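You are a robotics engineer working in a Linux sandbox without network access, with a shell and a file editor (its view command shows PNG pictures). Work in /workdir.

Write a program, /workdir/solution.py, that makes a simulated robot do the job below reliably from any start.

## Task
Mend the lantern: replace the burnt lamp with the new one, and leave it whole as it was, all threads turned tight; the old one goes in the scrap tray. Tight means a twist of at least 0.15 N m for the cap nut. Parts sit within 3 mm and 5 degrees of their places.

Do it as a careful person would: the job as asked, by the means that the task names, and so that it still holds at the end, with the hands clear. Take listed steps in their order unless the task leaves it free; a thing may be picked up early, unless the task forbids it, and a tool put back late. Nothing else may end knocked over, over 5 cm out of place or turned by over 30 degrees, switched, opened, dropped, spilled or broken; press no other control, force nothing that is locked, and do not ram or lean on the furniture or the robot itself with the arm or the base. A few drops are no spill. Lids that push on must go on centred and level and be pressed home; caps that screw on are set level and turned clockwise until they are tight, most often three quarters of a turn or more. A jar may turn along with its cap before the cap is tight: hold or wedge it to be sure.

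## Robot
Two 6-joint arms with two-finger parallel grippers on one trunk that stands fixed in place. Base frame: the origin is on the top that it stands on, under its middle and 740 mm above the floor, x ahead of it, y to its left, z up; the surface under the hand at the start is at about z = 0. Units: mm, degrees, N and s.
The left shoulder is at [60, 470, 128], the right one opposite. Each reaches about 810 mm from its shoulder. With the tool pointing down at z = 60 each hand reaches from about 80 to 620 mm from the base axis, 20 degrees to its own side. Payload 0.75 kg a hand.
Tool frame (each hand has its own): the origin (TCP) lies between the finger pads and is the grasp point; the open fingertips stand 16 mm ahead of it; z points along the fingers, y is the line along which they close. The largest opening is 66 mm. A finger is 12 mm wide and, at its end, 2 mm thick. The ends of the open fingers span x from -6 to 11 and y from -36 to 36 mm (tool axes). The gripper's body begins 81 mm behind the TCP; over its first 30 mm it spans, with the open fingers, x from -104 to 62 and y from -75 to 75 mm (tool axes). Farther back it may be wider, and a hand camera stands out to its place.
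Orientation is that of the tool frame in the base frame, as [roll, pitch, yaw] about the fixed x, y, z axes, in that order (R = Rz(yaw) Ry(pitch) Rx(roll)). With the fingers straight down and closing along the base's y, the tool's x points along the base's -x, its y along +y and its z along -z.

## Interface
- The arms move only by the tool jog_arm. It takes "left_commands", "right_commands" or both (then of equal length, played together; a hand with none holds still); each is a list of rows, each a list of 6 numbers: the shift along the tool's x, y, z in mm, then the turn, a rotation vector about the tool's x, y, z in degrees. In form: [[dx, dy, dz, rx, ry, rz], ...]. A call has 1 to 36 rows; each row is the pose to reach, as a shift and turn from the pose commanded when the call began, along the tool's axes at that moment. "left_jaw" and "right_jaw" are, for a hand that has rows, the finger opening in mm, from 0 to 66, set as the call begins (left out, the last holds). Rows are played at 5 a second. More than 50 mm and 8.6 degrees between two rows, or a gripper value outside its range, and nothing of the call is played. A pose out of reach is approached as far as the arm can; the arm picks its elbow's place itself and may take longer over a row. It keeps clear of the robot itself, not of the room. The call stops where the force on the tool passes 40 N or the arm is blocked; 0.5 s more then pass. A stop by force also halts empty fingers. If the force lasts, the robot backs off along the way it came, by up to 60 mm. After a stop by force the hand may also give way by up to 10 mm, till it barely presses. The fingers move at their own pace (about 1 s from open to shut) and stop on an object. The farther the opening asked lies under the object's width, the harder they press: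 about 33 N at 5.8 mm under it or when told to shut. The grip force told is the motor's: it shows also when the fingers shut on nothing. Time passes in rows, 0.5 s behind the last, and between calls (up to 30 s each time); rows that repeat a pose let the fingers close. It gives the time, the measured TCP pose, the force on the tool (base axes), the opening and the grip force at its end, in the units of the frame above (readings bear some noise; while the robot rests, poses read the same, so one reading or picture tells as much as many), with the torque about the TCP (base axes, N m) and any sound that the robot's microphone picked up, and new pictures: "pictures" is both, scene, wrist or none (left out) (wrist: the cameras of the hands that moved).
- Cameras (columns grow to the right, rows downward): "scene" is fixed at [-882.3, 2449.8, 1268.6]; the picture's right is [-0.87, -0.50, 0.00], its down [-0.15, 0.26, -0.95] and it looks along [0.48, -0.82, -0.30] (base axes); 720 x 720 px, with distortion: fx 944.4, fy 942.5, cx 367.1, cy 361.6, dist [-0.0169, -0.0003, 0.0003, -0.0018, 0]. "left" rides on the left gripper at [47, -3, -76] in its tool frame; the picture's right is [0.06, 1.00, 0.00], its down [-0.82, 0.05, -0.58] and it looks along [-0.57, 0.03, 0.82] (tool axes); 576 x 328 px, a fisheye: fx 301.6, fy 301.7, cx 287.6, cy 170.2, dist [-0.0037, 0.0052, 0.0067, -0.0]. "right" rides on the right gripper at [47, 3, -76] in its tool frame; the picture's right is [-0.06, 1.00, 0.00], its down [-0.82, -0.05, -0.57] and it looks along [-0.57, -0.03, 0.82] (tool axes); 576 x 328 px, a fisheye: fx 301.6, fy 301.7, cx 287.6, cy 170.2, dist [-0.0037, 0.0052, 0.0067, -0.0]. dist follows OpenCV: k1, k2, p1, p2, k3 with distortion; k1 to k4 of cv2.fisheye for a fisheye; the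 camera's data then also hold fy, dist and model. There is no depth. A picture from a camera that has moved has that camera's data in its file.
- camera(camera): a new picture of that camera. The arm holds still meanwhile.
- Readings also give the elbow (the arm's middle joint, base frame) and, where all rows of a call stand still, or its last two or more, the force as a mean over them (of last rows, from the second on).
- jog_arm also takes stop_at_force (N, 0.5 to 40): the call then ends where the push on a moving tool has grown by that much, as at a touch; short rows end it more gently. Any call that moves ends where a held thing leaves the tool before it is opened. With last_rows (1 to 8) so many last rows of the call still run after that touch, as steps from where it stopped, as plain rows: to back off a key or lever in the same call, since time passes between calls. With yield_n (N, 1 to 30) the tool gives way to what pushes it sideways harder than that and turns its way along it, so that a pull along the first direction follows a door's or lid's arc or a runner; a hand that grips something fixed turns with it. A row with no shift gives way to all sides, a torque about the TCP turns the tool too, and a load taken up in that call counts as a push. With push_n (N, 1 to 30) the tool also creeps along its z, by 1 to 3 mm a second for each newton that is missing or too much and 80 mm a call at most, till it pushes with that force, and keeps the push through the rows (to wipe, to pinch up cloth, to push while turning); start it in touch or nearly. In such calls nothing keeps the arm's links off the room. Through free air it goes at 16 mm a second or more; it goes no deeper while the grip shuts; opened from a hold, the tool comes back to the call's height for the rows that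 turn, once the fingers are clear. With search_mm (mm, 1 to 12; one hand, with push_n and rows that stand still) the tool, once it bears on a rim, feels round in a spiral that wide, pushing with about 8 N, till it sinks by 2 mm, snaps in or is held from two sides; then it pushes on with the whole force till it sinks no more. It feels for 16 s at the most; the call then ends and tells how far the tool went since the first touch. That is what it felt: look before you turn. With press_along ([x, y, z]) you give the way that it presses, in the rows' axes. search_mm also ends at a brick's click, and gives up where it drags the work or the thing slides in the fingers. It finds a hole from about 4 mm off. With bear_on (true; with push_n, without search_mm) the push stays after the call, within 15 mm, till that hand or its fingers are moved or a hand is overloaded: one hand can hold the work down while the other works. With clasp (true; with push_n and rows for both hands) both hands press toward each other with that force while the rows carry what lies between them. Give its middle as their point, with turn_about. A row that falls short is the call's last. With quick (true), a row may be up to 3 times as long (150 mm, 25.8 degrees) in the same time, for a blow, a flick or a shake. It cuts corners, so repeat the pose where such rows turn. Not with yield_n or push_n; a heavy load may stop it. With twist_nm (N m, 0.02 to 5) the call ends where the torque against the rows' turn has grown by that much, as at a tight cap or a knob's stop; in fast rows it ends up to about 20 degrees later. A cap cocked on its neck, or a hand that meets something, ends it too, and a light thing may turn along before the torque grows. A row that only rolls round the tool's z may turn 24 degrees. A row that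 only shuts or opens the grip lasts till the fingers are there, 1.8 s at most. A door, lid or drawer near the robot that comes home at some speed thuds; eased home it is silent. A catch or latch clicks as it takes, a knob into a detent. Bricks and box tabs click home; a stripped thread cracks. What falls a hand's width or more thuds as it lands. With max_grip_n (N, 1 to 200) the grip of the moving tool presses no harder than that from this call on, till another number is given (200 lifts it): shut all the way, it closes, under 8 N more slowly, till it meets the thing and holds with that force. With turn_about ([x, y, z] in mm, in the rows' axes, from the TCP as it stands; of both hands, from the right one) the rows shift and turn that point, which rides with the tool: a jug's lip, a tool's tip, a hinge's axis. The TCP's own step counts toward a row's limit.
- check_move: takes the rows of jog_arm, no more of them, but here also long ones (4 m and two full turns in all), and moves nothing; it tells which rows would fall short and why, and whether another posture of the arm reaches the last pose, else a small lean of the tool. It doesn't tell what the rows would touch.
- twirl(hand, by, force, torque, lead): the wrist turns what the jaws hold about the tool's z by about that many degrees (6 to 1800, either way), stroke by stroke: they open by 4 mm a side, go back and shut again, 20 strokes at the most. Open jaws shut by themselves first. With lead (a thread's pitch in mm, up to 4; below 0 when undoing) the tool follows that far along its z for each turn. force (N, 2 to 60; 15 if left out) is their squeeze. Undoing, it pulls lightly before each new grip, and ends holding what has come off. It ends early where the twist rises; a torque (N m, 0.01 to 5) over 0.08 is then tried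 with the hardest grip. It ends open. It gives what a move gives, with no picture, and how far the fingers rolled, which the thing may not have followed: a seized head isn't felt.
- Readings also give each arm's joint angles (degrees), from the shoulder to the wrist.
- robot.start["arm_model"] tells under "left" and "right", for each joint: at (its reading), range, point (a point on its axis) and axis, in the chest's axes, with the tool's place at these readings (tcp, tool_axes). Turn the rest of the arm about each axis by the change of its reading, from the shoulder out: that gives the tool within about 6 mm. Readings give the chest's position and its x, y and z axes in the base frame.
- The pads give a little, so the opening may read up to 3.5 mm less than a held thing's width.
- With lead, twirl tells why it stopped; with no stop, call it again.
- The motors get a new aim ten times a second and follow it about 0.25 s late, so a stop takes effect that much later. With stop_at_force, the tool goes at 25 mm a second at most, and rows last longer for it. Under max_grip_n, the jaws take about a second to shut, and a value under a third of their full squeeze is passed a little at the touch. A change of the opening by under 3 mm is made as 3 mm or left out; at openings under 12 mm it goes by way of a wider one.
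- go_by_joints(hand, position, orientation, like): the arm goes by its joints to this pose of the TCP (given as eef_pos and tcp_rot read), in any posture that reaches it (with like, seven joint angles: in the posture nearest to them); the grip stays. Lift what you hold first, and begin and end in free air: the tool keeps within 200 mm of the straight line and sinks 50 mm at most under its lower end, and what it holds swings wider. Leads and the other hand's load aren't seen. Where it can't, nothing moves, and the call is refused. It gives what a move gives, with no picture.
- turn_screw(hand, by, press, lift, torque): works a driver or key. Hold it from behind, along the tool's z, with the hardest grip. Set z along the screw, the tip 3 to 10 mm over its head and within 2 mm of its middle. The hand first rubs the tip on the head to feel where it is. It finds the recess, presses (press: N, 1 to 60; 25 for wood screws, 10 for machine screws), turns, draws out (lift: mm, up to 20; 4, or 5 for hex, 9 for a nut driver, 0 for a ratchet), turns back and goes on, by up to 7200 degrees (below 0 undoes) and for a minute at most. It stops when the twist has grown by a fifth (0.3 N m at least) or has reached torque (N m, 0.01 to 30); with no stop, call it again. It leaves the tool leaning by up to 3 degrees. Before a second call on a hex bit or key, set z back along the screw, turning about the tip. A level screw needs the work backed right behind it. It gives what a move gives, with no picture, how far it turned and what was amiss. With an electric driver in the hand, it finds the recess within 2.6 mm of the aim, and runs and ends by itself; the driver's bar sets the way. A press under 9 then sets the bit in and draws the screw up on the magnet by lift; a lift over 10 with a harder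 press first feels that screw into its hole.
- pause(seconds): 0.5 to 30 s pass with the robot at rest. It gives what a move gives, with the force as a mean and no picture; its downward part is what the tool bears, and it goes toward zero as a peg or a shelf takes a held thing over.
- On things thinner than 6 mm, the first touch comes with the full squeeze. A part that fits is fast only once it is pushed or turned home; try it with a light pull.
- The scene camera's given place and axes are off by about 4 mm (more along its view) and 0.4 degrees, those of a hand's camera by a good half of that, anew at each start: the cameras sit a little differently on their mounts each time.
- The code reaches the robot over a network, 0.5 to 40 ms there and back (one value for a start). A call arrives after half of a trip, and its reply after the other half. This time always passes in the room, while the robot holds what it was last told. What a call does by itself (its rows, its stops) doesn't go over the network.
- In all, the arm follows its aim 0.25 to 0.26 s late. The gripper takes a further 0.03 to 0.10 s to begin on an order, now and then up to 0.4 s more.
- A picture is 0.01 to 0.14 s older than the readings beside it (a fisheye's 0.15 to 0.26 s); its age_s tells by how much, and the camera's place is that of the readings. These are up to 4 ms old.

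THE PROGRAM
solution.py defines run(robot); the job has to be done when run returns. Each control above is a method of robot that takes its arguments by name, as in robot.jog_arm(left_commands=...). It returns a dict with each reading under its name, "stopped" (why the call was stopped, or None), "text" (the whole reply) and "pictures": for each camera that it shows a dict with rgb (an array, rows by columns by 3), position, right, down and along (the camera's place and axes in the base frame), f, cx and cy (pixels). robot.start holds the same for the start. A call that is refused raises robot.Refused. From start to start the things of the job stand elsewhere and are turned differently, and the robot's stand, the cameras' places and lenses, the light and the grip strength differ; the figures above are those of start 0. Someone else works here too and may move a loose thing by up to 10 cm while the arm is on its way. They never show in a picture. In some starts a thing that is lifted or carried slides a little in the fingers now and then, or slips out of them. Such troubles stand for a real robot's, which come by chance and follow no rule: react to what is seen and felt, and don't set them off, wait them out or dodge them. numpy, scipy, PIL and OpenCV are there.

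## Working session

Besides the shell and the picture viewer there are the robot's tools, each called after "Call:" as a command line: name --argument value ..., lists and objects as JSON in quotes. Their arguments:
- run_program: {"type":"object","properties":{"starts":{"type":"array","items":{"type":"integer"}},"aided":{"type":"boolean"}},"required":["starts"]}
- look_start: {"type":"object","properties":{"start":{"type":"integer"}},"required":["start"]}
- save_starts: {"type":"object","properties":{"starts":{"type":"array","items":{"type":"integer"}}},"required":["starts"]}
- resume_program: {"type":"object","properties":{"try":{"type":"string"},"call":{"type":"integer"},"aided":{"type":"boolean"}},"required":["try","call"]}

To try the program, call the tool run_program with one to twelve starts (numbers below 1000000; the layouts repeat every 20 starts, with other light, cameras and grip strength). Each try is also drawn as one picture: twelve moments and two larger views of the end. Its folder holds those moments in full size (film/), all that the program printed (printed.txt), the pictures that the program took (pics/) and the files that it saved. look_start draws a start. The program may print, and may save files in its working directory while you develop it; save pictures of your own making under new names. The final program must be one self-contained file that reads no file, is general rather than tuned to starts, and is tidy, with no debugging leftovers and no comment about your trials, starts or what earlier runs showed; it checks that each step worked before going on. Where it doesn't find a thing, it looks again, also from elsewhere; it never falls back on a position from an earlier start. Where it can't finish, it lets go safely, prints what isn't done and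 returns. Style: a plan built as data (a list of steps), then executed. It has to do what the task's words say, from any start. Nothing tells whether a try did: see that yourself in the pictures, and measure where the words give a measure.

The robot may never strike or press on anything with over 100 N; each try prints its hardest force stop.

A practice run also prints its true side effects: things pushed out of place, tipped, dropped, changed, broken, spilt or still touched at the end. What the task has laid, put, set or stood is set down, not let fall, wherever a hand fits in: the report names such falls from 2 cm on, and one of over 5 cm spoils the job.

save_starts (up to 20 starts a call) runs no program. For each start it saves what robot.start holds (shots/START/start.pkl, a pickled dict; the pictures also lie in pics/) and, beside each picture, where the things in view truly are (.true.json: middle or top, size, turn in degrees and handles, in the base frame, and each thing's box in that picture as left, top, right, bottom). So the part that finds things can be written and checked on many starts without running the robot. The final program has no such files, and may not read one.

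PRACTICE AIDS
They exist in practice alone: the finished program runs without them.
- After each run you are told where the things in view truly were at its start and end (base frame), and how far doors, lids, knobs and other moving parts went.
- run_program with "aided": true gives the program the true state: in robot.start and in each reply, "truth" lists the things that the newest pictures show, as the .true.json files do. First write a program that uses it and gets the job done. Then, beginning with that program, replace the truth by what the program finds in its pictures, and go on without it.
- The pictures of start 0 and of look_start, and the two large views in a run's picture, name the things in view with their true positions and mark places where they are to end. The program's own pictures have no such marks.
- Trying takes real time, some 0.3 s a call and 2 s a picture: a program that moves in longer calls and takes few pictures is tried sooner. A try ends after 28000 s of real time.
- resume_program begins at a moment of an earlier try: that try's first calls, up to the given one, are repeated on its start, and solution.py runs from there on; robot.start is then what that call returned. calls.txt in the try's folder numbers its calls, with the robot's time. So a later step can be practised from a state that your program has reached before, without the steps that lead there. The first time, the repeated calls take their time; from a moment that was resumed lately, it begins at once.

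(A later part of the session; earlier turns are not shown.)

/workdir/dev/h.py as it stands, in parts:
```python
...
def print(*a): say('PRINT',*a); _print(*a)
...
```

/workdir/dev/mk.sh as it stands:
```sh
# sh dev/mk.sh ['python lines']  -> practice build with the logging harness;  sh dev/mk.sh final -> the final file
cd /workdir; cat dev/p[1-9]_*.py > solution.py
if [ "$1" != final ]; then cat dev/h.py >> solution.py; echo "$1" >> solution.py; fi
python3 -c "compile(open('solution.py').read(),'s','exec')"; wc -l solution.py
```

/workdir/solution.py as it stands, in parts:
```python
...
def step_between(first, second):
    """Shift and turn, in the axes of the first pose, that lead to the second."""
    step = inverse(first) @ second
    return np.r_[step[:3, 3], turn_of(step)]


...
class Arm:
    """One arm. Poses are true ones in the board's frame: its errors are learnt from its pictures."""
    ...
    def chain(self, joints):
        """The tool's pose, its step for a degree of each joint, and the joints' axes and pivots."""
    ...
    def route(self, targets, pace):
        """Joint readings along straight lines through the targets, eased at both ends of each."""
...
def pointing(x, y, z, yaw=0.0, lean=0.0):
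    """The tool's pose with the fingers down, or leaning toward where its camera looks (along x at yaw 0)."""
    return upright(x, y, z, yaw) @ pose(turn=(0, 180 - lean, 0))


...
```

```bash
cd /workdir && cat > dev/sum.py <<'E'
# per-start summary of a run: dips per step, twists, filled shares, stops
import glob,re,sys
for d in sorted(glob.glob(f'/workdir/runs/{sys.argv[1]}_start*'),key=lambda d:int(re.findall(r'start(\d+)',d)[0])):
    t=open(d+'/dbg.txt').read(); steps=re.split(r'=== STEP ',t)[1:]
    print(re.findall(r'start(\d+)',d)[0],'dips',*[s.count('dip_through') for s in steps if 10<=int(s.split()[0])<=15],'tw',*re.findall(r'TWIST (\S+)',t),'fill',*re.findall(r'FILLED 0(\S+)',t),'ex',t.count('EXAMINED'),'P',t.count('PRINT')-1,'heard',*re.findall(r'heard: (\w+)',t))
E
python3 dev/sum.py 026
```

```text
0 dips 1 2 2 1 1 1 tw 0.30 0.35 fill .000 .145 .154 ex 0 P 0 heard pop snap
1 dips 1 2 2 1 1 1 tw 0.32 0.30 fill .000 .197 .165 ex 0 P 0 heard pop snap
3 dips 1 2 4 1 1 2 tw 0.19 0.32 fill .000 .134 .132 ex 0 P 0 heard pop snap
9 dips 1 2 2 1 1 1 tw 0.28 0.31 fill .000 .135 .135 ex 0 P 0 heard pop snap
10 dips 1 2 2 1 1 1 tw 0.32 0.28 fill .000 .134 .134 ex 0 P 0 heard pop snap
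13 dips 7 2 7 1 1 1 tw 0.31 0.30 fill .000 .129 .130 ex 0 P 0 heard pop snap
15 dips 1 2 2 1 1 0 tw 0.32 fill .000 .131 ex 1 P 5 heard pop snap
16 dips 1 2 2 1 1 1 tw 0.36 0.30 fill .000 .134 .131 ex 0 P 0 heard pop snap
17 dips 7 3 4 1 1 1 tw 0.31 0.27 fill .000 .128 .131 ex 0 P 0 heard pop snap
18 dips 1 5 3 1 1 1 tw 0.28 0.31 fill .000 .133 .132 ex 0 P 0 heard pop snap
19 dips 1 3 2 1 1 1 tw 0.33 0.32 fill .000 .130 .130 ex 0 P 0 heard pop snap
20 dips 1 2 2 1 1 1 tw 0.29 0.32 fill .000 .119 .152 ex 1 P 1 heard pop snap thud
```

```bash
cd /workdir && awk '/STEP 15/,0' runs/026_start15/dbg.txt | grep -v ' look ' | cut -c1-330 | tail -n +28 | head -50
```

```text
#622       right nut 0.59 [-58.9 104.2  11.    1.5  88.5 -91.5] TRUE-me [ 0.2  4.  13. ] tilt 90
#622       right nut 0.59 [-58.8 104.2  10.9   2.7  87.3 -92.7] TRUE-me [ 0.4  4.  13.2] tilt 90
#623 travel l t 988.0 [-69.2  95.8 164.8  -0.1  -0.2   0.1] F [1.8, -3.6, -0.7] Tz 0.01 w 65.9 0.1 q6 58
#625       right nut 0.44 [-59.7  97.1  14.   -0.1  -0.   -0. ] TRUE-me [ 0.7 -0.1 -1.2] tilt 90
#625       right nut 0.55 [-59.5  96.7  14.8  -2.5   1.1  -0. ] TRUE-me [ 1.   0.1 -2. ] tilt 90
#625       right nut 0.44 [-57.9  93.6   0.    0.1   0.1   0. ] TRUE-me [-1.1  3.4 12.8] tilt 90
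#625       right nut 0.45 [-58.   94.7  -0.2   0.1   3.5   0. ] TRUE-me [-1.   1.6 13. ] tilt 90
#625       right nut 0.35 [-59.3  95.   36.1  -0.1  -0.1   0. ] TRUE-me [ 0.3  2.  -0.9] tilt 90
#625       right nut 0.49 [-59.6  95.7  34.8  -1.7  -3.    0. ] TRUE-me [0.3 0.7 0.4] tilt 90
#625       right nut 0.94 [-58.4 108.5  24.9  -5.3 -84.7 -95.3] TRUE-me [ 0.5 -0.3 -1. ] tilt 90
#625       right nut 0.41 [-60.4  86.1  25.   -4.8 -85.2  85.2] TRUE-me [ 0.5 -0.3 -1. ] tilt 90
#625       right nut 0.41 [-60.4  86.1  24.6  -5.2 -84.8  84.8] TRUE-me [ 0.4 -0.3 -0.6] tilt 90
#625       right nut 0.58 [-56.  108.   11.   -1.4 -88.6 -91.4] TRUE-me [-2.7  0.2 13. ] tilt 90
#625       right nut 0.80 [-55.9 108.6  14.8   3.   86.5 -93. ] TRUE-me [-2.5 -0.4  9.6] tilt 90
#625 EXAMINED right nut [-58.4 108.5  24.9  -5.3 -84.7 -95.3] TRUE-me [ 0.5 -0.3 -1. ] tilt 90
#626 travel l t 997.2 [-55.9 125.1  63.5   3.8  44.9 -95.5] F [0.9, -0.1, -1.7] Tz 0.11 w 32.0 0.0 q6 -125
#628       right nut 0.89 [-58.4 110.1  24.9  -5.9 -84.1 -95.9] TRUE-me [ 0.6 -2.  -0.9] tilt 90
#629 travel l t 999.5 [-58.8 113.6  48.8   4.2  44.5 -95.8] F [-0.7, -0.3, -1.7] Tz 0.07 w 32.0 0.1 q6 -128
#630 travel l t 1001.6 [-60.1  98.6  33.3   4.3  44.5 -95.8] F [0.0, 0.8, -1.8] Tz -0.05 w 32.0 0.0 q6 -133
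#631 grip l t 1003.0 [-60.1  98.6  33.4   4.3  44.5 -95.7] F [1.5, 0.6, 0.3] Tz -0.11 w 19.5 30.0 q6 -133
#632 travel l t 1005.1 [-62.   99.   54.5   4.5  44.5 -96. ] F [0.3, 1.1, -2.3] Tz -0.2 w 19.5 30.2 q6 -125
#634       right nut 0.86 [-60.7 109.3  45.3  -6.8 -83.2 -96.8] TRUE-me [-0.  -0.2 -0.3] tilt 90
#634    grip [ -3.1  -0.1  16.2 -45.3  -0.7   0.8]
#636 travel l t 1021.9 [-52.1 195.5  57.8  39.3 -21.1 136.1] F [0.6, -0.2, -1.6] Tz -0.01 w 19.5 29.9 q6 165
#638       right nut 0.90 [-46.2 186.4  48.9  45.9 -44.1 135.9] TRUE-me [ 1.3 -1.2  0.1] tilt 91
#638    grip [ -3.    0.1  16.1 -45.   -0.1   0.4]
#639 travel l t 1025.7 [-52.7 196.5  34.7  39.4 -21.4 136.2] F [1.1, 1.0, 13.4] Tz -0.04 w 19.5 29.9 q6 164
#640 ease_to l t 1026.8 [-52.6 196.5  34.9  39.3 -21.3 136.4] F [-3.0, 4.2, 2.6] Tz 0.07 w 19.5 30.1 q6 165
#641 grip l t 1028.2 [-52.  194.8  36.5  39.  -21.2 136.1] F [-2.3, 0.2, 3.1] Tz 0.01 w 30.4 0.0 q6 165
#642 travel l t 1029.9 [-49.5 193.   67.3  38.2 -20.7 135.8] F [3.4, -3.2, -0.3] Tz 0.01 w 30.4 0.1 q6 165
#644 travel l t 1042.8 [-54.2 204.3 165.3  -0.5   0.5 -90.4] F [0.9, -1.8, 0.1] Tz 0.02 w 65.9 0.1 q6 -50
#646       right nut 0.90 [-48.  183.7  25.   46.2 -43.8 136.2] TRUE-me [ 0.1 -0.4 -1. ] tilt 90
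#647    >> jog_arm left hand out of reach, approached as far as the arm can: row 25 (row 25: the arm would meet the robot's body; short by 12.0 mm and 0.0 degrees)
#647 PRINT screw the right nut tight: the left arm stopped: out of reach
#648 ease_to l t 1050.5 [-79.  222.7  73.5 -22.3  39.  -44.2] F [-0.3, 0.5, 3.6] Tz -0.23 w 32.0 0.1 q6 -77
#649 ease_to l t 1051.6 [-79.1 222.8  73.2 -22.3  39.  -44.2] F [0.3, -0.4, 4.6] Tz -0.15 w 32.0 0.1 q6 -77
#650 travel l t 1053.4 [-80.2 225.3  99.1 -22.3  38.7 -43.8] F [-3.1, -1.6, -1.8] Tz 0.18 w 32.0 0.1 q6 -62
#651 travel l t 1059.2 [  0.3 -27.1 169.4   0.7  -0.9 -90.1] F [-3.7, 5.6, -3.1] Tz 0.04 w 65.9 0.1 q6 -32
#653       base 0.77 [-1.   1.2  0.3  0.2 -0.1 -0.1] TRUE-me [ 0.8 -0.  -0.3] tilt 0
#653       hood 0.86 [ -0.1   0.6 101.3   0.2   0.    0.5] TRUE-me [ 0.  -0.6 -0.3] tilt 0
#654 travel l t 1063.5 [-58.4 202.3 162.5   0.6  -0.  -89.9] F [0.1, -0.9, -1.1] Tz -0.01 w 65.9 0.0 q6 -49
#656       right nut 0.95 [-47.9 183.8  25.   46.7 -43.3 136.7] TRUE-me [ 0.1 -0.5 -1. ] tilt 90
#657    >> jog_arm left hand out of reach, approached as far as the arm can: row 25 (row 25: the arm would meet the robot's body; short by 11.0 mm and 0.0 degrees)
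#657 PRINT screw the right nut tight: the left arm stopped: out of reach
#658 ease_to l t 1071.2 [-78.7 224.3  72.6 -22.6  38.3 -43. ] F [-0.1, 1.9, 4.7] Tz -0.23 w 32.0 0.1 q6 -75
#659 ease_to l t 1072.4 [-78.1 225.   72.1 -22.6  38.2 -43.1] F [1.3, -2.3, 2.6] Tz 0.11 w 32.0 0.0 q6 -75
#660 travel l t 1074.1 [-81.6 226.3  97.7 -22.1  38.1 -42.7] F [-2.0, 2.8, -0.9] Tz -0.14 w 32.0 0.1 q6 -60
#661 travel l t 1079.9 [  0.2 -23.8 168.6   0.5  -1.1 -89.7] F [-4.0, 6.2, -3.0] Tz 0.02 w 65.9 0.0 q6 -32
#663       base 0.55 [-1.1  1.3  0.3  0.2 -0.1 -0.1] TRUE-me [ 0.8 -0.1 -0.3] tilt 0
#663       hood 0.86 [ -0.3   0.7 101.3   0.3   0.1   0.6] TRUE-me [ 0.1 -0.7 -0.3] tilt 0
```

```bash
cd /workdir && awk '/STEP 13/,/STEP 14/' runs/026_start20/dbg.txt | grep -v ' look ' | cut -c1-200 | tail -n +14 | head -34
```

```text
#451 settle 3 [-0.3  0.1 -0.8 -0.1  0.2  0.1]
#452 grip l t 734.1 [108.4 339.4  55.6   0.3   0.1 -94.9] F [0.7, 0.1, 0.4] Tz 0.01 w 24.6 33.4 q6 -93
#453 travel l t 736.4 [106.9 339.8  77.5   0.7   0.2 -94.7] F [2.5, 0.4, -1.2] Tz 0.0 w 24.6 33.1 q6 -93
#455       hood 0.99 [106.7 341.8  36.2   0.5  -0.  -59.6] TRUE-me [ 0.1 -0.8 -0.2] tilt 0
#455       hood 0.99 [106.7 341.8  36.2   0.5  -0.  -59.6] TRUE-me [ 0.1 -0.8 -0.2] tilt 0
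#455    grip [  1.8   0.   -0.6   0.2   0.1 -34.9]
#456    >> jog_arm heard: thud | stopped in row 7 (left hand): the held thing left the tool; the commanded pose is now the measured one
#456 PRINT put the hood back: the left arm stopped: stopped in row 7 (left hand): the held thing left the tool; the commanded pose is now the measured one
#457 ease_to l t 740.8 [ 96.8 305.5 183.    0.6   0.2 -88.4] F [-1.7, -0.3, -0.6] Tz -0.03 w 0.0 25.9 q6 -81
#458 ease_to l t 741.9 [ 96.8 305.5 183.    0.6   0.2 -88.4] F [-2.0, 0.9, -0.7] Tz 0.02 w 0.0 25.8 q6 -81
#459 grip l t 743.7 [ 96.9 305.5 183.1   0.6   0.2 -88.4] F [-2.1, -0.6, -2.0] Tz 0.03 w 10.9 0.0 q6 -81
#460 travel l t 745.4 [ 96.4 305.6 211.5   0.8   0.2 -88.4] F [1.9, -0.9, 0.5] Tz 0.04 w 10.9 0.0 q6 -81
#461 travel l t 749.1 [ -1.   21.8 162.8   0.1  -0.8 -90.3] F [-3.7, 7.0, -3.1] Tz -0.03 w 66.1 0.1 q6 -37
#463       base 0.79 [-0.7  0.7  0.3  0.2 -0.1  0.1] TRUE-me [ 0.4 -0.6 -0.3] tilt 0
#463       new lamp 0.75 [-0.4  0.5 33.5  0.  -0.   0.1] TRUE-me [ 0.4 -0.5 -0. ] tilt 0
#463       tube 0.84 [-0.9  0.8 40.7  0.3  0.1  0. ] TRUE-me [-0.3  0.1 -0.2] tilt 0
#463       upper ring 0.88 [-0.7  0.8 73.1  0.1  0.1 -0. ] TRUE-me [-0.3  0.1  0.4] tilt 0
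#464 travel l t 754.8 [ 95.5 398.2 226.3   0.4   0.3 -89.9] F [-4.3, -0.8, -3.1] Tz -0.02 w 66.1 0.0 q6 -98
#466 GUESSES [104.1 344.5  14.    0.    0.   -0. ]
#467 travel l t 757.8 [104.4 384.6 164.7   0.1   0.3 -90.1] F [3.0, -0.3, 1.7] Tz 0.01 w 66.1 0.1 q6 -96
#469       hood 0.89 [104.5 342.8  14.    0.2  -0.1   1.2] TRUE-me [0.4 0.3 0. ] tilt 0
#469       hood 1.00 [104.5 343.1  14.5   0.2   0.  -61.9] TRUE-me [ 0.5 -0.1 -0.5] tilt 0
#469       hood 0.00 [104.2 336.8   0.    0.1  -0.1  -0. ] TRUE-me [ 0.8  6.3 14. ] tilt 0
#469       hood 0.00 [104.1 336.7   0.    0.1  -0.1  -0. ] TRUE-me [ 0.8  6.3 14. ] tilt 0
#470 travel l t 763.9 [ 65.6 342.8 165.5  -0.4   0.1  -0. ] F [3.7, -0.7, 1.1] Tz 0.01 w 66.1 0.0 q6 1
#472       hood 1.00 [104.3 342.6  14.5   0.   -0.  -61.8] TRUE-me [ 0.7  0.5 -0.5] tilt 0
#472       hood 1.00 [104.3 342.5  14.5   0.   -0.  -61.8] TRUE-me [ 0.7  0.5 -0.5] tilt 0
#472       hood 0.00 [104.1 336.9   0.    0.1  -0.1   0. ] TRUE-me [ 0.8  6.1 14. ] tilt 0
#472       hood 0.00 [103.9 336.7   0.    0.1   0.1  -0. ] TRUE-me [ 1.   6.3 14. ] tilt 0
#472 EXAMINED hood [104.3 342.5  14.5   0.   -0.  -61.8] TRUE-me [ 0.7  0.5 -0.5] tilt 0
#473 travel l t 770.6 [104.3 340.8  97.3   0.4   0.  -96.6] F [1.3, 0.2, -0.6] Tz 0.01 w 37.0 0.0 q6 -95
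#475       hood 0.99 [104.4 343.2  14.5   0.1  -0.1 -61.6] TRUE-me [ 0.6 -0.2 -0.5] tilt 0
#476 travel l t 773.0 [104.8 340.9  76.3   0.4   0.  -96.6] F [-0.5, 0.9, -1.2] Tz 0.01 w 37.0 0.1 q6 -95
#477 travel l t 775.4 [104.4 341.   54.7   0.3  -0.  -96.7] F [0.4, 0.0, -0.7] Tz 0.03 w 37.0 0.0 q6 -95
```

```bash
cd /workdir && for s in 13 17; do awk '/STEP 10/,/STEP 11/' runs/026_start$s/dbg.txt | grep -E 'base 0.[0-9]+ \[|dip_through|settle|lamp 0.[0-9]+ \[|heard' | cut -c1-110 | tail -n 27 | sed 's/  */ /g'; echo; done
```

```text
#322 new lamp 0.85 [ -55.3 -124.1 19.3 0.1 -0.6 0. ] TRUE-me [ 0.2 -0.6 0.2] tilt 0
#325 settle 1 [ 0.5 -0.2 1.1 0.1 -0.2 -0.1]
#329 new lamp 0.82 [ -55.3 -123.6 32.6 0.5 -0.6 -0. ] TRUE-me [-0. -1.1 -1.1] tilt 0
#332 new lamp 0.67 [-2. 1.5 56. 0.3 0. 0.1] TRUE-me [-0.1 -0.5 -0.5] tilt 1
#332 new lamp 0.73 [-2. 8.3 57.7 0.2 -5.6 0.1] TRUE-me [-0.1 -4.2 -2.1] tilt 1
#334 dip_through l t 588.6 [ -0.3 -2.5 106.2 -0.3 4.6 -90. ] F [-2.1, 4.6, 9.7] Tz 0.0 w 21.6 32.1 q6 -34
#337 new lamp 0.88 [ 0.1 -0.4 46. 0.2 1.3 -0. ] TRUE-me [-0.2 -4.3 -2.5] tilt 6
#340 settle 2 [ 0.6 0.1 0.9 -0.2 -0.3 -0.1]
#341 dip_through l t 596.4 [ 0. -4.2 106.1 -0.7 3.1 -90.2] F [-1.1, 2.8, 10.8] Tz 0.0 w 21.6 32.2 q6 -33
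#344 new lamp 0.88 [-1.6 0.2 45.6 0.5 0.5 -0.1] TRUE-me [ 0.3 -3.5 -3.1] tilt 4
#346 settle 1 [-0. -0. -0.5 -0.1 -0.1 -0.1]
#347 dip_through l t 602.9 [ 0. -3.3 106. -0.8 2.6 -90.2] F [-3.2, 3.6, 11.7] Tz 0.02 w 21.6 32.1 q6 -3
#350 new lamp 0.81 [-0.4 0.5 45.7 0.2 0.4 -0.1] TRUE-me [ 0.3 -2.7 -2.2] tilt 4
#359 settle 8 [ 0.4 -0.3 0.9 -0.1 -0.2 -0.1]
#360 dip_through l t 618.9 [ -1.2 -3.4 106. -0.8 1.7 -90.3] F [-1.0, 3.3, 9.0] Tz 0.01 w 21.6 32.1 q6 -32
#363 new lamp 0.86 [-2.7 0.8 46. 0.4 0.2 -0.2] TRUE-me [ 0.5 -2.9 -1.5] tilt 3
#372 settle 8 [-0.1 0.1 -0.9 -0. -0.3 0.1]
#373 dip_through l t 634.8 [ -0.3 -2.4 105.6 -1. 1.3 -90.1] F [-2.3, 2.5, 10.9] Tz -0.04 w 21.6 32.6 q6 -
#376 new lamp 0.85 [-1.6 1.2 45.7 0.2 0.2 0.2] TRUE-me [ 0.5 -2.3 -1.2] tilt 2
#386 settle 9 [ 0.4 -0.2 0.4 0. -0.2 0. ]
#387 dip_through l t 652.1 [ -0.9 -3.7 106. -0.8 0.6 -90.2] F [-4.5, 8.1, 8.2] Tz 0.02 w 21.6 32.2 q6 -32
#390 new lamp 0.84 [-0.8 -0.3 46.6 0.1 -0. -0.1] TRUE-me [-0.3 -1.6 -1.1] tilt 2
#396 settle 5 [ 0.2 -0.4 -1.1 -0. -0.2 -0.1]
#397 dip_through l t 664.1 [ -0.3 -1. 100.6 -0.1 -0.4 -90.2] F [-2.9, 5.0, 2.2] Tz 0.01 w 21.6 31.5 q6 -32
#403 >> jog_arm heard: snap
#409 base 0.83 [-0.9 0.9 0.1 0.2 -0.2 0. ] TRUE-me [ 0.6 -0.7 -0.1] tilt 0
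#409 new lamp 0.67 [-0.8 1.2 34.9 0.2 -0.1 0. ] TRUE-me [ 0.7 -1.1 -1.4] tilt 0

#340 settle 6 [ 0.6 -0.2 0.9 0.2 0.3 -0.1]
#344 new lamp 0.83 [ -55.8 -122.3 32.9 0.6 -1.5 0. ] TRUE-me [ 0.5 -0.9 -0.4] tilt 1
#347 new lamp 0.69 [-0.8 2.1 57.8 0.3 0.2 -0.2] TRUE-me [-0.3 -1.2 -1.3] tilt 1
#347 new lamp 0.75 [-0.7 9. 59.9 0. -5.3 -0.1] TRUE-me [-0.3 -5.1 -3.3] tilt 1
#354 settle 6 [-0. 0.2 0.2 -0.1 -0.3 0. ]
#355 dip_through l t 619.3 [ -1.2 -3.4 107.1 -0.3 5.6 -90.1] F [-4.5, 8.0, 7.3] Tz -0.01 w 21.4 32.7 q6 -3
#358 new lamp 0.95 [-1.8 0.3 45.5 0.5 1. -0.2] TRUE-me [ 0.5 -4.8 -3. ] tilt 6
#370 settle 11 [ 0.2 -0.2 0.1 -0.2 -0.1 0. ]
#371 dip_through l t 639.4 [ -0.7 -3.1 107.2 -0.5 4.3 -90.1] F [-3.8, 7.6, 10.3] Tz -0.03 w 21.4 32.8 q6 -
#374 new lamp 0.92 [-1.4 1.3 45.7 0.2 0.4 0.2] TRUE-me [ 0.3 -3.5 -2.2] tilt 4
#377 settle 2 [-0. -0.2 -0.1 -0.2 -0.3 0.1]
#378 dip_through l t 647.2 [ 0.2 -3.9 107. -0.7 3.7 -90.1] F [-0.6, 1.2, 13.9] Tz 0.0 w 21.4 33.3 q6 -33
#381 new lamp 0.89 [ 0. 0.2 45.8 0.2 0.4 -0. ] TRUE-me [ 0.9 -3.4 -2.3] tilt 4
#386 settle 4 [-0.1 -0. -0.2 -0.2 -0.2 0.2]
#387 dip_through l t 657.8 [ -1.8 -3. 107.1 -0.7 3.2 -90. ] F [-1.0, 1.1, 10.6] Tz 0.02 w 21.4 33.0 q6 -3
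#390 new lamp 0.90 [-3.5 1.5 44.8 0.4 0.2 -0. ] TRUE-me [ 1.2 -2.6 -2.3] tilt 3
#394 settle 3 [ 0.4 -0.2 -0.2 -0.1 -0. -0.1]
#395 dip_through l t 667.0 [ -1.1 -2.7 107. -0.8 2.8 -90.2] F [-2.1, 2.2, 8.3] Tz -0.04 w 21.4 32.9 q6 -3
#398 new lamp 0.83 [-1.3 3.3 45.8 0.1 0.1 -0.2] TRUE-me [ 0.2 -3.3 -2.3] tilt 3
#403 settle 4 [ 0.4 -0. 0. -0.3 -0.1 -0.1]
#404 dip_through l t 677.5 [ -0.3 -4.2 107. -0.8 2.2 -90.3] F [-4.5, 7.7, 9.2] Tz 0.0 w 21.4 32.6 q6 -32
#407 new lamp 0.86 [-2.2 0.6 44.1 0.1 -0.2 -0.2] TRUE-me [ 0.2 -2.5 -1.6] tilt 2
#411 settle 3 [ 0.5 -0.2 -0.8 0. -0.2 0.1]
#412 dip_through l t 686.7 [ -1. -1.3 101.3 -0.6 1. -90.3] F [-2.8, 5.6, 3.4] Tz 0.01 w 21.4 32.9 q6 -32
#415 >> jog_arm heard: snap
#421 base 0.87 [-0.8 0.8 0.2 0.2 -0.1 0. ] TRUE-me [ 0.6 -0.7 -0.2] tilt 0
#421 new lamp 0.72 [-0.9 1. 34.8 0.3 -0. -0.1] TRUE-me [ 0.7 -1. -1.3] tilt 0
```

```bash
cd /workdir && cat > dev/dips.sh <<'E'
# sh dev/dips.sh RUN START STEP
awk "/STEP $3 /,/STEP $(($3+1)) /" /workdir/runs/$1_start$2/dbg.txt | awk '/ grip l/{n++} n>=1' | grep -E 'dip_through|settle|0\.[0-9]+ \[.*TRUE|PRINT' | sed 's/  */ /g; s/ Tz.*//; s/dip_through l t [0-9.]*/DIP/; s/TRUE-me//' | awk '{k=$1 $2} k!=p{if(l)print l} {l=$0;p=k} END{print l}'
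E
sh dev/dips.sh 026 13 12; echo; sh dev/dips.sh 026 18 11; echo; sh dev/dips.sh 026 3 12
```

```text
#483 upper ring 0.97 [109.7 184.8 65.2 0.3 0.1 0.1]  [ 0.2 -0.8 -0.7] tilt 0
#486 upper ring 0.93 [ 0.6 2.5 128.4 0.1 -0.4 -0.1]  [-0.6 -0.4 0.1] tilt 1
#497 settle 10 [-0.1 0.4 -1.3 -0.2 -0.2 0.2]
#498 DIP [ -0.7 -1.3 143.8 0.8 -0.9 -90. ] F [-4.0, 6.0, -3.6]
#500 upper ring 0.90 [ -1. 2.1 106.7 0.6 -1.3 -0. ]  [-0.2 -0.7 -0.2] tilt 1
#506 settle 5 [-0. 0.1 -0.9 -0.1 -0.3 -0.1]
#507 DIP [ -0.9 -0.9 138.4 0.2 0.1 -90.1] F [-4.1, 5.9, 11.5]
#510 upper ring 0.89 [ -0.6 2. 102.8 0.3 0. 0. ]  [-0.5 0. -0.3] tilt 0
#512 DIP [ -0.9 -0.7 138.2 0.5 -0.7 -90.1] F [-4.1, 5.6, 9.5]
#515 upper ring 0.86 [ -0.9 1.9 102.5 0.2 0.2 -0. ]  [-0.1 0. -0. ] tilt 0
#520 settle 4 [ 0.5 0.3 0.1 -0.1 -0.3 0.1]
#521 DIP [ -0.5 -0.8 138.2 0.3 -1.1 -90.1] F [-4.4, 6.9, 11.1]
#524 upper ring 0.87 [ -0.2 2.1 104.7 0.3 -0.1 -0.2]  [ 0.1 -0. -0.2] tilt 0
#531 settle 6 [ 0.5 -0.5 0.4 -0.2 -0.5 -0. ]
#532 DIP [ -1.2 -1.3 138. 0.3 -1.6 -90.1] F [-3.7, 6.3, 14.1]
#535 upper ring 0.89 [ -1.4 1.7 102.4 0.2 0.1 0. ]  [-0.7 -0.7 0.1] tilt 0
#548 settle 12 [ 1.1 0.4 -0.1 -0. -0.2 -0.1]
#549 DIP [ -1. -1. 138.1 0.2 -1.8 -90.2] F [-2.8, 3.8, 12.6]
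#552 upper ring 0.90 [ -0.9 2.1 102.6 0.1 0.1 -0.1]  [-0.1 -0.1 -0.1] tilt 0
#563 settle 10 [-0.1 0.1 -0.1 -0.1 -0.5 -0.1]
#564 DIP [ -0.5 -1.6 130.7 0.5 -3.2 -90.2] F [-3.0, 4.9, -0.1]
#572 base 0.83 [-0.8 1.1 0.2 0.2 -0.2 -0.1]  [-0.4 0.1 -0.2] tilt 0
#572 new lamp 0.84 [-0.4 0.9 33.6 0. -0. 0. ]  [-0.6 0.2 -0.1] tilt 0
#572 tube 0.72 [-0.8 2.1 41. 0.7 -0.1 -0.2]  [ 0.4 -0. -0.5] tilt 0
#572 upper ring 0.95 [-0.9 0.8 73.3 0.2 0.2 -0.1]  [-0.2 0.2 0.2] tilt 0

#361 tube 0.56 [ 0.7 262.3 61.9 0.8 0.5 -0.2]  [-0.2 1.4 5.6] tilt 1
#364 tube 0.90 [ 0.7 4.2 93.3 -0.4 -0.7 0.1]  [-0.5 -0.7 -0.8] tilt 1
#377 settle 12 [-0.2 -0.8 -0. -0. -0.3 0.1]
#378 DIP [ -0.3 -0.7 145. 0.1 -0.7 -90. ] F [-0.7, 0.9, 1.9]
#380 tube 0.86 [-0.7 2.4 77.4 0.5 -1.4 0. ]  [-0.6 -0.6 -0.9] tilt 2
#391 settle 10 [-0.3 -0.4 -0.3 0.1 -0.1 0.1]
#392 DIP [ -0.5 -1.3 122.8 -0.4 0.7 -90.2] F [-1.7, 1.3, 7.9]
#395 tube 0.86 [-1.7 2.8 59.3 0.3 -1.8 -0.1]  [ 0.6 -0.7 -0.8] tilt 2
#397 settle 1 [ 0.4 0.1 0.2 -0.1 -0.3 0.2]
#398 DIP [ -0.8 -0.9 123.4 -0.3 2.1 -90. ] F [-2.9, 3.7, 10.3]
#401 tube 0.95 [-1.3 2.5 58.9 0.5 -2.4 -0. ]  [ 0. -0. -0.4] tilt 2
#414 settle 12 [-0.1 -0.8 -0.7 -0.1 -0.1 0.1]
#415 DIP [ 0.8 -0.3 123.2 -0.9 4.2 -90. ] F [-4.8, 8.2, 10.9]
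#418 tube 0.92 [-0.4 2. 58.1 -0. -0.6 -0.1]  [ 0.4 -0.7 -0.6] tilt 1
#428 settle 9 [ 0.2 -0.5 -0.7 0. -0. 0. ]
#429 DIP [ -0.8 0.9 116.1 0. 3.9 -89.8] F [-1.3, 4.6, -0.3]
#437 base 0.90 [-0.7 1. 0.2 0.2 -0.2 0.1]  [ 0.5 -0.7 -0.2] tilt 0
#437 lower ring 0.91 [-1.2 0.9 45.1 0.2 0.2 0.2]  [0.1 0.1 0.4] tilt 0
#437 new lamp 0.93 [-0.5 0.6 33.6 0. -0. -0. ]  [ 0.5 -0.6 -0.1] tilt 0
#437 tube 0.63 [-1.2 1.4 40.9 0.6 -0.2 0.3]  [ 0.8 -0.3 -0.4] tilt 0

#503 upper ring 0.97 [108.1 186.8 62.2 0.5 -0.2 0.1]  [ 0.7 -0.8 -0.7] tilt 0
#506 upper ring 0.91 [ -0.7 0.7 125.3 -0.1 -0.6 -0. ]  [-0.3 -0.5 0.2] tilt 1
#519 settle 12 [-0.6 0. -3.8 -0.2 -0.5 -0. ]
#520 DIP [ -1. -1.1 139.5 0.5 -1.2 -89.8] F [-2.9, 5.6, -1.2]
#522 upper ring 0.92 [ -1.1 2.2 103.5 0.4 -1.4 -0. ]  [-0. -0.7 0. ] tilt 1
#532 settle 9 [-0.5 -0. -0. -0.1 -0.2 -0.1]
#533 DIP [ -1.3 -0.8 136.8 -0.1 -0.1 -89.9] F [-0.7, -0.3, 13.7]
#536 upper ring 0.90 [ -1.1 1.8 105.1 0. -0. -0.1]  [ 0.1 0.2 -0.6] tilt 0
#540 settle 3 [-0. -0.1 -0.3 -0.1 -0.3 -0. ]
#541 DIP [ -0.8 -1.1 137. 0.2 -0.5 -89.7] F [-3.0, 6.1, 11.5]
#544 upper ring 0.91 [ -1.3 1.8 100.4 0.2 -2. 0.1]  [ 0.2 -0.1 0.1] tilt 2
#557 settle 12 [ 0.3 0.9 -2.6 -0. -0.4 -0.1]
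#558 DIP [ -1.2 -1.6 124.1 0.5 -0. -89.7] F [-3.6, 5.4, -1.3]
#566 base 0.81 [-1. 1. 0.2 0.1 -0.2 -0.1]  [-0.2 0.2 -0.2] tilt 0
#566 new lamp 0.84 [-0.8 0.7 33.6 0. -0. -0. ]  [-0.2 0.3 -0.1] tilt 0
#566 tube 0.69 [-1. 1.6 40.9 0.4 -0.4 -0.2]  [ 0.8 -0.4 -0.4] tilt 0
#566 upper ring 0.87 [-0.9 1.1 73.3 -0. -0. -0.2]  [-0.1 -0.1 0.2] tilt 0
```

```bash
cd /workdir && awk '/STEP 14/,/STEP 15/' runs/026_start3/dbg.txt | grep -B16 -A6 TWIST | grep -v ' look ' | sed 's/  */ /g' | cut -c1-130; echo;  awk '/STEP 15/,/STEP 16/' runs/026_start17/dbg.txt | grep -B9 -A3 TWIST | sed 's/  */ /g' | cut -c1-130; ls runs/026_start3 | grep -v '^p[0-9]'; tail -5 runs/026_start3/printed.txt | cut -c1-300
```

```text
#704 settle 5 [-0.5 0.2 0.4 -0.2 0.3 -0.4]
#705 grip l t 1092.5 [ -0.7 49. 139.3 -0. -0.4 105.8] F [-1.2, 3.0, 0.1] Tz 0.04 w 20.9 27.9 q6 164
#706 ease_to l t 1093.7 [ -0.7 49. 139.3 -0. -0.4 105.8] F [4.1, -4.8, 8.6] Tz -0.01 w 20.9 27.7 q6 164
#707 roll_to l t 1094.4 [ -0.7 49. 139.3 -0. -0.4 92.1] F [-1.5, 1.1, 1.2] Tz 0.02 w 20.9 27.9 q6 151
#708 roll_to l t 1095.2 [ -0.7 49. 139.2 -0.1 -0.4 78.6] F [1.5, -2.3, 2.9] Tz 0.02 w 20.9 27.6 q6 137
#709 roll_to l t 1095.9 [ -0.6 49. 139.1 -0.1 -0.3 64. ] F [-2.1, 4.7, 0.0] Tz 0.06 w 20.9 27.8 q6 122
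#710 roll_to l t 1096.6 [ -0.6 49. 139.1 -0.1 -0.4 50.4] F [0.3, -1.4, 3.7] Tz 0.04 w 20.9 27.9 q6 109
#711 roll_to l t 1097.3 [ -0.6 49. 139.1 -0.1 -0.4 36.8] F [-1.6, 2.4, -0.3] Tz 0.11 w 20.9 28.0 q6 95
#712 roll_to l t 1098.1 [ -0.7 49. 139.1 -0.1 -0.4 32.6] F [-0.9, 2.5, 2.2] Tz 0.04 w 20.9 27.5 q6 91
#713 roll_to l t 1098.8 [ -0.6 49. 139.1 -0.1 -0.4 19.2] F [-1.0, 1.4, 1.9] Tz 0.16 w 20.9 28.1 q6 78
#714 roll_to l t 1099.5 [ -0.7 49. 139.1 -0. -0.3 15.1] F [-1.5, 1.0, 0.3] Tz 0.19 w 20.9 28.5 q6 73
#715 roll_to l t 1100.3 [ -1. 48.9 139.1 0. -0.3 11.2] F [-0.4, 1.6, 1.4] Tz 0.22 w 20.9 27.8 q6 70
#716 roll_to l t 1101.0 [ -1. 48.9 138.9 0.1 -0.4 6.6] F [3.9, -4.7, 5.6] Tz 0.11 w 20.7 27.9 q6 65
#717 roll_to l t 1101.7 [ -1.2 49. 138.8 0.1 -0.3 1.9] F [-0.2, -0.2, 1.4] Tz -0.03 w 20.5 27.5 q6 60
#718 roll_to l t 1102.5 [ -1.9 49.3 138.8 0.3 -0.4 -2.5] F [-1.4, 1.5, 2.7] Tz -0.04 w 19.8 28.3 q6 56
#719 roll_to l t 1103.2 [ -2.1 49.5 138.7 0.4 -0.4 -5.8] F [1.4, -5.3, 5.7] Tz 0.04 w 19.6 28.2 q6 52
#719 TWIST 0.19
#720 ease_to l t 1104.3 [ -2.2 49.5 138.8 0.4 -0.4 -6.1] F [-1.7, 2.4, -0.4] Tz 0.02 w 19.6 28.3 q6 52
#721 grip l t 1105.6 [ -2.7 49.1 138.7 0.5 -0.3 -6.1] F [0.0, 0.4, -0.8] Tz 0.01 w 30.6 0.0 q6 52
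#722 travel l t 1107.4 [ -3.3 49.5 165.4 0.7 -0.7 -6. ] F [-1.6, 2.3, -2.6] Tz -0.01 w 30.6 0.0 q6 52
#723 travel l t 1112.0 [ -1.6 69. 172.6 0.3 -0.5 -89.9] F [-0.2, -0.8, -0.9] Tz -0.01 w 65.5 0.1 q6 -33
#725 base 0.57 [-1.3 1.3 0.3 0.2 -0.1 0. ] TRUE-me [ 0. -0.2 -0.3] tilt 0

#822 roll_to l t 1276.7 [ 0.8 -46.2 136.9 0. -0.2 18.4] F [-0.8, 0.5, -0.5] Tz 0.2 w 20.7 33.1 q6 80
#823 roll_to l t 1277.5 [ 0.8 -46.3 136.9 0.1 -0.3 14.9] F [0.2, -2.3, -0.6] Tz 0.24 w 20.7 33.2 q6 76
#824 roll_to l t 1278.2 [ 0.8 -46.4 136.9 0.1 -0.3 10.9] F [-1.8, 0.4, -1.4] Tz 0.27 w 20.7 33.0 q6 72
#825 roll_to l t 1279.0 [ 0.8 -46.5 136.9 0.1 -0.2 7. ] F [-2.2, 0.6, 0.0] Tz 0.3 w 20.7 32.4 q6 68
#826 roll_to l t 1279.7 [ 0.6 -46.7 137.2 0.1 -0.2 2.6] F [0.8, -2.9, 2.8] Tz 0.24 w 20.9 33.5 q6 64
#827 roll_to l t 1280.6 [ 0.3 -46.8 137.1 0.1 -0.2 -1.6] F [2.5, -4.4, 2.7] Tz 0.23 w 20.9 33.2 q6 60
#828 roll_to l t 1281.3 [ -0.4 -46.8 136.9 0.2 -0.3 -5.9] F [0.7, -3.0, 2.9] Tz 0.13 w 20.7 33.1 q6 56
#829 roll_to l t 1282.3 [ -0.6 -46.8 136.8 0.3 -0.3 -10.6] F [2.9, -6.2, 6.3] Tz 0.08 w 20.5 33.4 q6 51
#830 roll_to l t 1283.0 [ -0.9 -46.7 136.6 0.2 -0.4 -15. ] F [4.4, -6.8, 8.9] Tz -0.05 w 20.0 33.3 q6 47
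#830 TWIST 0.27
#831 ease_to l t 1284.2 [ -1.1 -46.8 136.6 0.2 -0.4 -15.7] F [1.5, -4.0, 3.5] Tz -0.1 w 19.6 32.6 q6 46
#832 grip l t 1285.9 [ -1.2 -46.6 136.7 0.2 -0.5 -15.7] F [-3.3, 3.9, -1.1] Tz -0.03 w 30.8 0.0 q6 46
#833 travel l t 1287.7 [ -1.4 -46. 162.1 0.7 -1.2 -15.2] F [1.8, -2.3, -1.2] Tz 0.02 w 30.8 0.1 q6 47
calls.txt
dbg.txt
film
film.png
log.pkl
pics
printed.txt
shots.pkl
solution.py
states.pkl
done
```

```bash
cd /workdir && cat > tmp/tw.py <<'E'
import pickle,glob,re,numpy as np
np.set_printoptions(precision=2,suppress=True,linewidth=200)
for d in sorted(glob.glob('/workdir/runs/02[56]_start*')):
    t=open(d+'/dbg.txt').read(); L=pickle.load(open(d+'/log.pkl','rb'))
    ff=np.median([r['left_finger_force'] for n,k,r in L if r.get('left_finger_force',0)>15]); out=[]
    for m in re.finditer(r'#(\d+) TWIST',t):
        c=int(m.group(1)); T=np.array([r['left_torque'][2] for n,k,r in L[c-12:c]]); out.append(' '.join('%d'%round(100*x) for x in T[-9:])+' w%.1f'%L[c-8][2]['left_grip_width'])
    print(d[-11:].split('start')[1],'%.0f'%ff,' | '.join(out))
E
python3 tmp/tw.py; python3 - <<'E'
import pickle
L=pickle.load(open('/workdir/runs/026_start3/log.pkl','rb'))
print(L[704][2].keys()); print(L[704][2]['text'][:900])
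E
grep -l check_move dev/*.py dev/old/* 2>/dev/null
```

```text
0 33 
1 29 
10 33 
11 33 3 2 6 9 6 25 20 28 30 w19.3 | 23 17 8 2 -2 3 26 29 31 w20.9
12 33 2 1 9 17 13 19 22 27 38 w19.2 | 3 10 14 15 19 23 28 25 36 w19.2
13 32 
14 33 4 3 4 4 2 25 23 30 38 w31.7 | 4 8 12 9 20 20 29 31 32 w19.3
15 30 
2 33 7 -1 8 7 16 22 28 29 32 w19.4 | 1 2 4 3 -3 1 19 24 31 w30.5
3 28 
4 30 3 2 18 14 22 20 30 29 42 w19.4 | 7 4 8 12 22 23 24 28 32 w19.6
9 27 
0 33 -2 -3 9 1 9 14 26 27 32 w20.6 | 0 3 -2 -2 -3 7 24 32 39 w30.7
1 29 4 5 0 6 9 20 20 23 36 w20.5 | 4 6 7 10 21 24 26 28 33 w19.4
10 33 2 4 3 11 8 18 23 26 35 w19.5 | 13 14 18 14 20 26 22 30 32 w19.5
13 32 4 9 16 14 16 22 26 30 33 w20.4 | 2 2 10 11 9 20 24 28 32 w19.5
15 30 25 24 23 13 9 -10 5 24 33 w21.1
16 33 26 18 15 10 -4 5 18 29 39 w20.7 | -1 -1 0 5 3 1 3 -6 33 w31.6
17 33 2 -2 0 2 -1 19 29 27 33 w20.5 | 20 24 27 30 24 23 13 8 -5 w20.7
18 33 -2 -3 2 0 8 -6 20 21 31 w30.2 | 9 26 20 9 6 -3 7 22 35 w20.9
19 33 4 7 9 17 18 20 20 24 37 w19.4 | 2 11 8 10 19 25 26 29 35 w19.4
20 33 9 15 10 13 18 21 25 27 32 w19.6 | 31 20 20 -6 -2 4 -6 2 36 w20.7
3 28 11 4 16 19 22 11 -3 -4 4 w20.9 | 21 14 11 -3 6 21 29 28 34 w20.7
9 27 1 4 1 -2 0 2 -1 -1 31 w31.6 | -3 0 -2 1 5 0 2 4 33 w32.0
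dict_keys(['stopped', 'text', 'time_s', 'left_eef_pos', 'left_tcp_rot', 'left_contact_force', 'left_mean force', 'left_torque', 'left_grip_width', 'left_finger_force', 'left_joint angles', 'left_elbow', 'right_eef_pos', 'right_tcp_rot', 'right_contact_force', 'right_mean force', 'right_torque', 'right_grip_width', 'right_finger_force', 'right_joint angles', 'right_elbow', "left joints allow a turn about the tool's z of", 'chest position', 'chest axes', 'head pan, tilt'])
time_s: 1092.5
left_eef_pos: [280.6, 102.7, 140.5]
left_tcp_rot: [176.6, -3.4, -71.7]
left_contact_force: [-1.2, 3.0, 0.1]
left_mean force: [-0.57, 2.07, -0.14]
left_torque: [-0.25, -0.17, 0.04]
left_grip_width: 20.9
left_finger_force: 27.9
left_joint angles: [57.1, 13.3, 0.0, 89.5, 4.3, 74.7, 164.2]
left_elbow: [128.9, 363.0, 406.1]
right_eef_pos: [246.8, -439.3, 257.2]
right_tcp_rot: [-179.8, 2.0, -149.6]
right_contact_force: [-0.1, 0.2, 0.6]
right_mean force: [0.04, -0.24, -0.06]
right_torque: [0.01, -0.05, 0.04]
right_grip_width: 30.1
right_finger_force: 0.0
right_joint angles: [8.9, -33.1, 0.0, 114.5, 0.5, 96.7, -21.5]
right_elbow: [-53.1, -487.9, 412.2]
left joints allow a turn about the tool's z of: [340.0, -10.0]
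chest position: [-0.1, 0.1, 127.9]
chest axes: [[1.0, 0.0, 0.0], [0.0, 1.0, 0.0], [0.0, 0.0, 1.0]]
head pan, tilt: [-11.6, 53.9]
```

```bash
cd /workdir && cat dev/p[1-9]_*.py > solution.py && cat >> solution.py <<'E'
def run(robot):
    arm=Arm(robot,'left'); f=open('o.txt','w')
    for T in (pointing(300,200,150,-90),pointing(211,333,70,-44,45),pointing(211,333,70,-44,-45),pointing(300,-60,250,-90)):
        try: path=arm.route([T],150.)
        except Trouble as e: print(e,file=f); continue
        o=arm.chain(arm.command)[0]
        r=robot.check_move(left_commands=[step_between(o,arm.chain(c)[0]).tolist() for c in path[::-3][::-1]])
        print({k:v for k,v in r.items() if k!='pictures'},file=f,flush=True)
    print(robot.pause(seconds=.5)['time_s'],file=f,flush=True)
E
```

```text
(no output)
```

Call:
run_program --starts '[0]' --aided true

```text
start 0: the program ran to its end; ended at 1 s after 4 calls; force stops 0; side effects: none; picture: runs/027_start0/film.png
truly, at the start (base frame, mm): louvre ring middle [290.0, 110.0, 65.0], turned -90.0 degrees; louvre ring middle [290.0, 110.0, 93.0], turned -90.0 degrees; lantern hood middle [290.0, 110.0, 126.0], turned -90.0 degrees; new lamp middle [235.0, -15.0, 51.0], turned -90.0 degrees; cap nut middle [290.0, 158.0, 126.0], turned -90.0 degrees; cap nut middle [290.0, 62.0, 126.0], turned -90.0 degrees; scrap tray top [148.0, -47.0, 13.0], turned 82.0 degrees; lantern base middle [290.0, 110.0, 70.0], turned -90.0 degrees; lantern repair board middle [350.0, 110.0, 13.0], turned -90.0 degrees; scrap tray middle [146.0, -47.0, 23.0], turned 82.0 degrees; lantern leaflet middle [624.0, 51.0, 133.0], turned -89.0 degrees
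truly, at the end (base frame, mm): louvre ring middle [290.0, 110.0, 65.0], turned -90.0 degrees; louvre ring middle [290.0, 110.0, 93.0], turned -90.0 degrees; lantern hood middle [290.0, 110.0, 126.0], turned -90.0 degrees; new lamp middle [235.0, -15.0, 51.0], turned -90.0 degrees; cap nut middle [290.0, 158.0, 126.0], turned -90.0 degrees; cap nut middle [290.0, 62.0, 126.0], turned -90.0 degrees; scrap tray top [148.0, -47.0, 13.0], turned 82.0 degrees; lantern base middle [290.0, 110.0, 70.0], turned -90.0 degrees; lantern repair board middle [350.0, 110.0, 13.0], turned -90.0 degrees; scrap tray middle [146.0, -47.0, 23.0], turned 82.0 degrees; lantern leaflet middle [624.0, 51.0, 133.0], turned -89.0 degrees
```

```bash
cd /workdir && sh dev/mk.sh final; cut -c1-900 runs/027*/o.txt
```

```text
1713 solution.py
{'stopped': None, 'text': 'every row is in reach', 'every row is in reach': '', 'truth': [{'name': 'louvre ring', 'centre': [290.0, 110.0, 65.0], 'size': [130.0, 130.0, 39.0], 'yaw': -90.0, 'tilt': 0, 'foot_top_z': [45.0, 84.0]}, {'name': 'louvre ring', 'centre': [290.0, 110.0, 93.0], 'size': [130.0, 130.0, 39.0], 'yaw': -90.0, 'tilt': 0, 'foot_top_z': [73.0, 112.0]}, {'name': 'lantern hood', 'centre': [290.0, 110.0, 126.0], 'size': [142.0, 142.0, 50.0], 'yaw': -90.0, 'tilt': 0, 'foot_top_z': [101.0, 151.0]}, {'name': 'new lamp', 'centre': [235.0, -15.0, 51.0], 'size': [23.0, 23.0, 63.0], 'yaw': -90.0, 'tilt': 0, 'foot_top_z': [19.0, 82.0]}, {'name': 'cap nut', 'centre': [290.0, 158.0, 126.0], 'size': [22.0, 22.0, 22.0], 'yaw': -90.0, 'tilt': 0, 'foot_top_z': [115.0, 137.0]}, {'name': 'cap nut', 'centre': [290.0, 62.0, 126.0], 'size': [22.0, 22.0, 22.0], 'yaw': -90.0, 'tilt': 0, 'foot_to
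{'stopped': None, 'text': "left hand would fall short: row 6 (row 6: the arm would meet the robot's body; short by 4.0 mm and 1.0 degrees; no clear posture reaches the last pose from here; it does with the tool turned by [2.0, 13.0, -8.0] degrees about the base axes)", 'left hand would fall short': "row 6 (row 6: the arm would meet the robot's body; short by 4.0 mm and 1.0 degrees; no clear posture reaches the last pose from here; it does with the tool turned by [2.0, 13.0, -8.0] degrees about the base axes)", 'truth': [{'name': 'louvre ring', 'centre': [290.0, 110.0, 65.0], 'size': [130.0, 130.0, 39.0], 'yaw': -90.0, 'tilt': 0, 'foot_top_z': [45.0, 84.0]}, {'name': 'louvre ring', 'centre': [290.0, 110.0, 93.0], 'size': [130.0, 130.0, 39.0], 'yaw': -90.0, 'tilt': 0, 'foot_top_z': [73.0, 112.0]}, {'name': 'lantern hood', 'centre': [290.0, 110.0, 126.0], 'size': [142.0, 142.0, 50.0], 'yaw'
{'stopped': None, 'text': 'every row is in reach', 'every row is in reach': '', 'truth': [{'name': 'louvre ring', 'centre': [290.0, 110.0, 65.0], 'size': [130.0, 130.0, 39.0], 'yaw': -90.0, 'tilt': 0, 'foot_top_z': [45.0, 84.0]}, {'name': 'louvre ring', 'centre': [290.0, 110.0, 93.0], 'size': [130.0, 130.0, 39.0], 'yaw': -90.0, 'tilt': 0, 'foot_top_z': [73.0, 112.0]}, {'name': 'lantern hood', 'centre': [290.0, 110.0, 126.0], 'size': [142.0, 142.0, 50.0], 'yaw': -90.0, 'tilt': 0, 'foot_top_z': [101.0, 151.0]}, {'name': 'new lamp', 'centre': [235.0, -15.0, 51.0], 'size': [23.0, 23.0, 63.0], 'yaw': -90.0, 'tilt': 0, 'foot_top_z': [19.0, 82.0]}, {'name': 'cap nut', 'centre': [290.0, 158.0, 126.0], 'size': [22.0, 22.0, 22.0], 'yaw': -90.0, 'tilt': 0, 'foot_top_z': [115.0, 137.0]}, {'name': 'cap nut', 'centre': [290.0, 62.0, 126.0], 'size': [22.0, 22.0, 22.0], 'yaw': -90.0, 'tilt': 0, 'foot_to
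a place is out of the arm's reach
1.2
```

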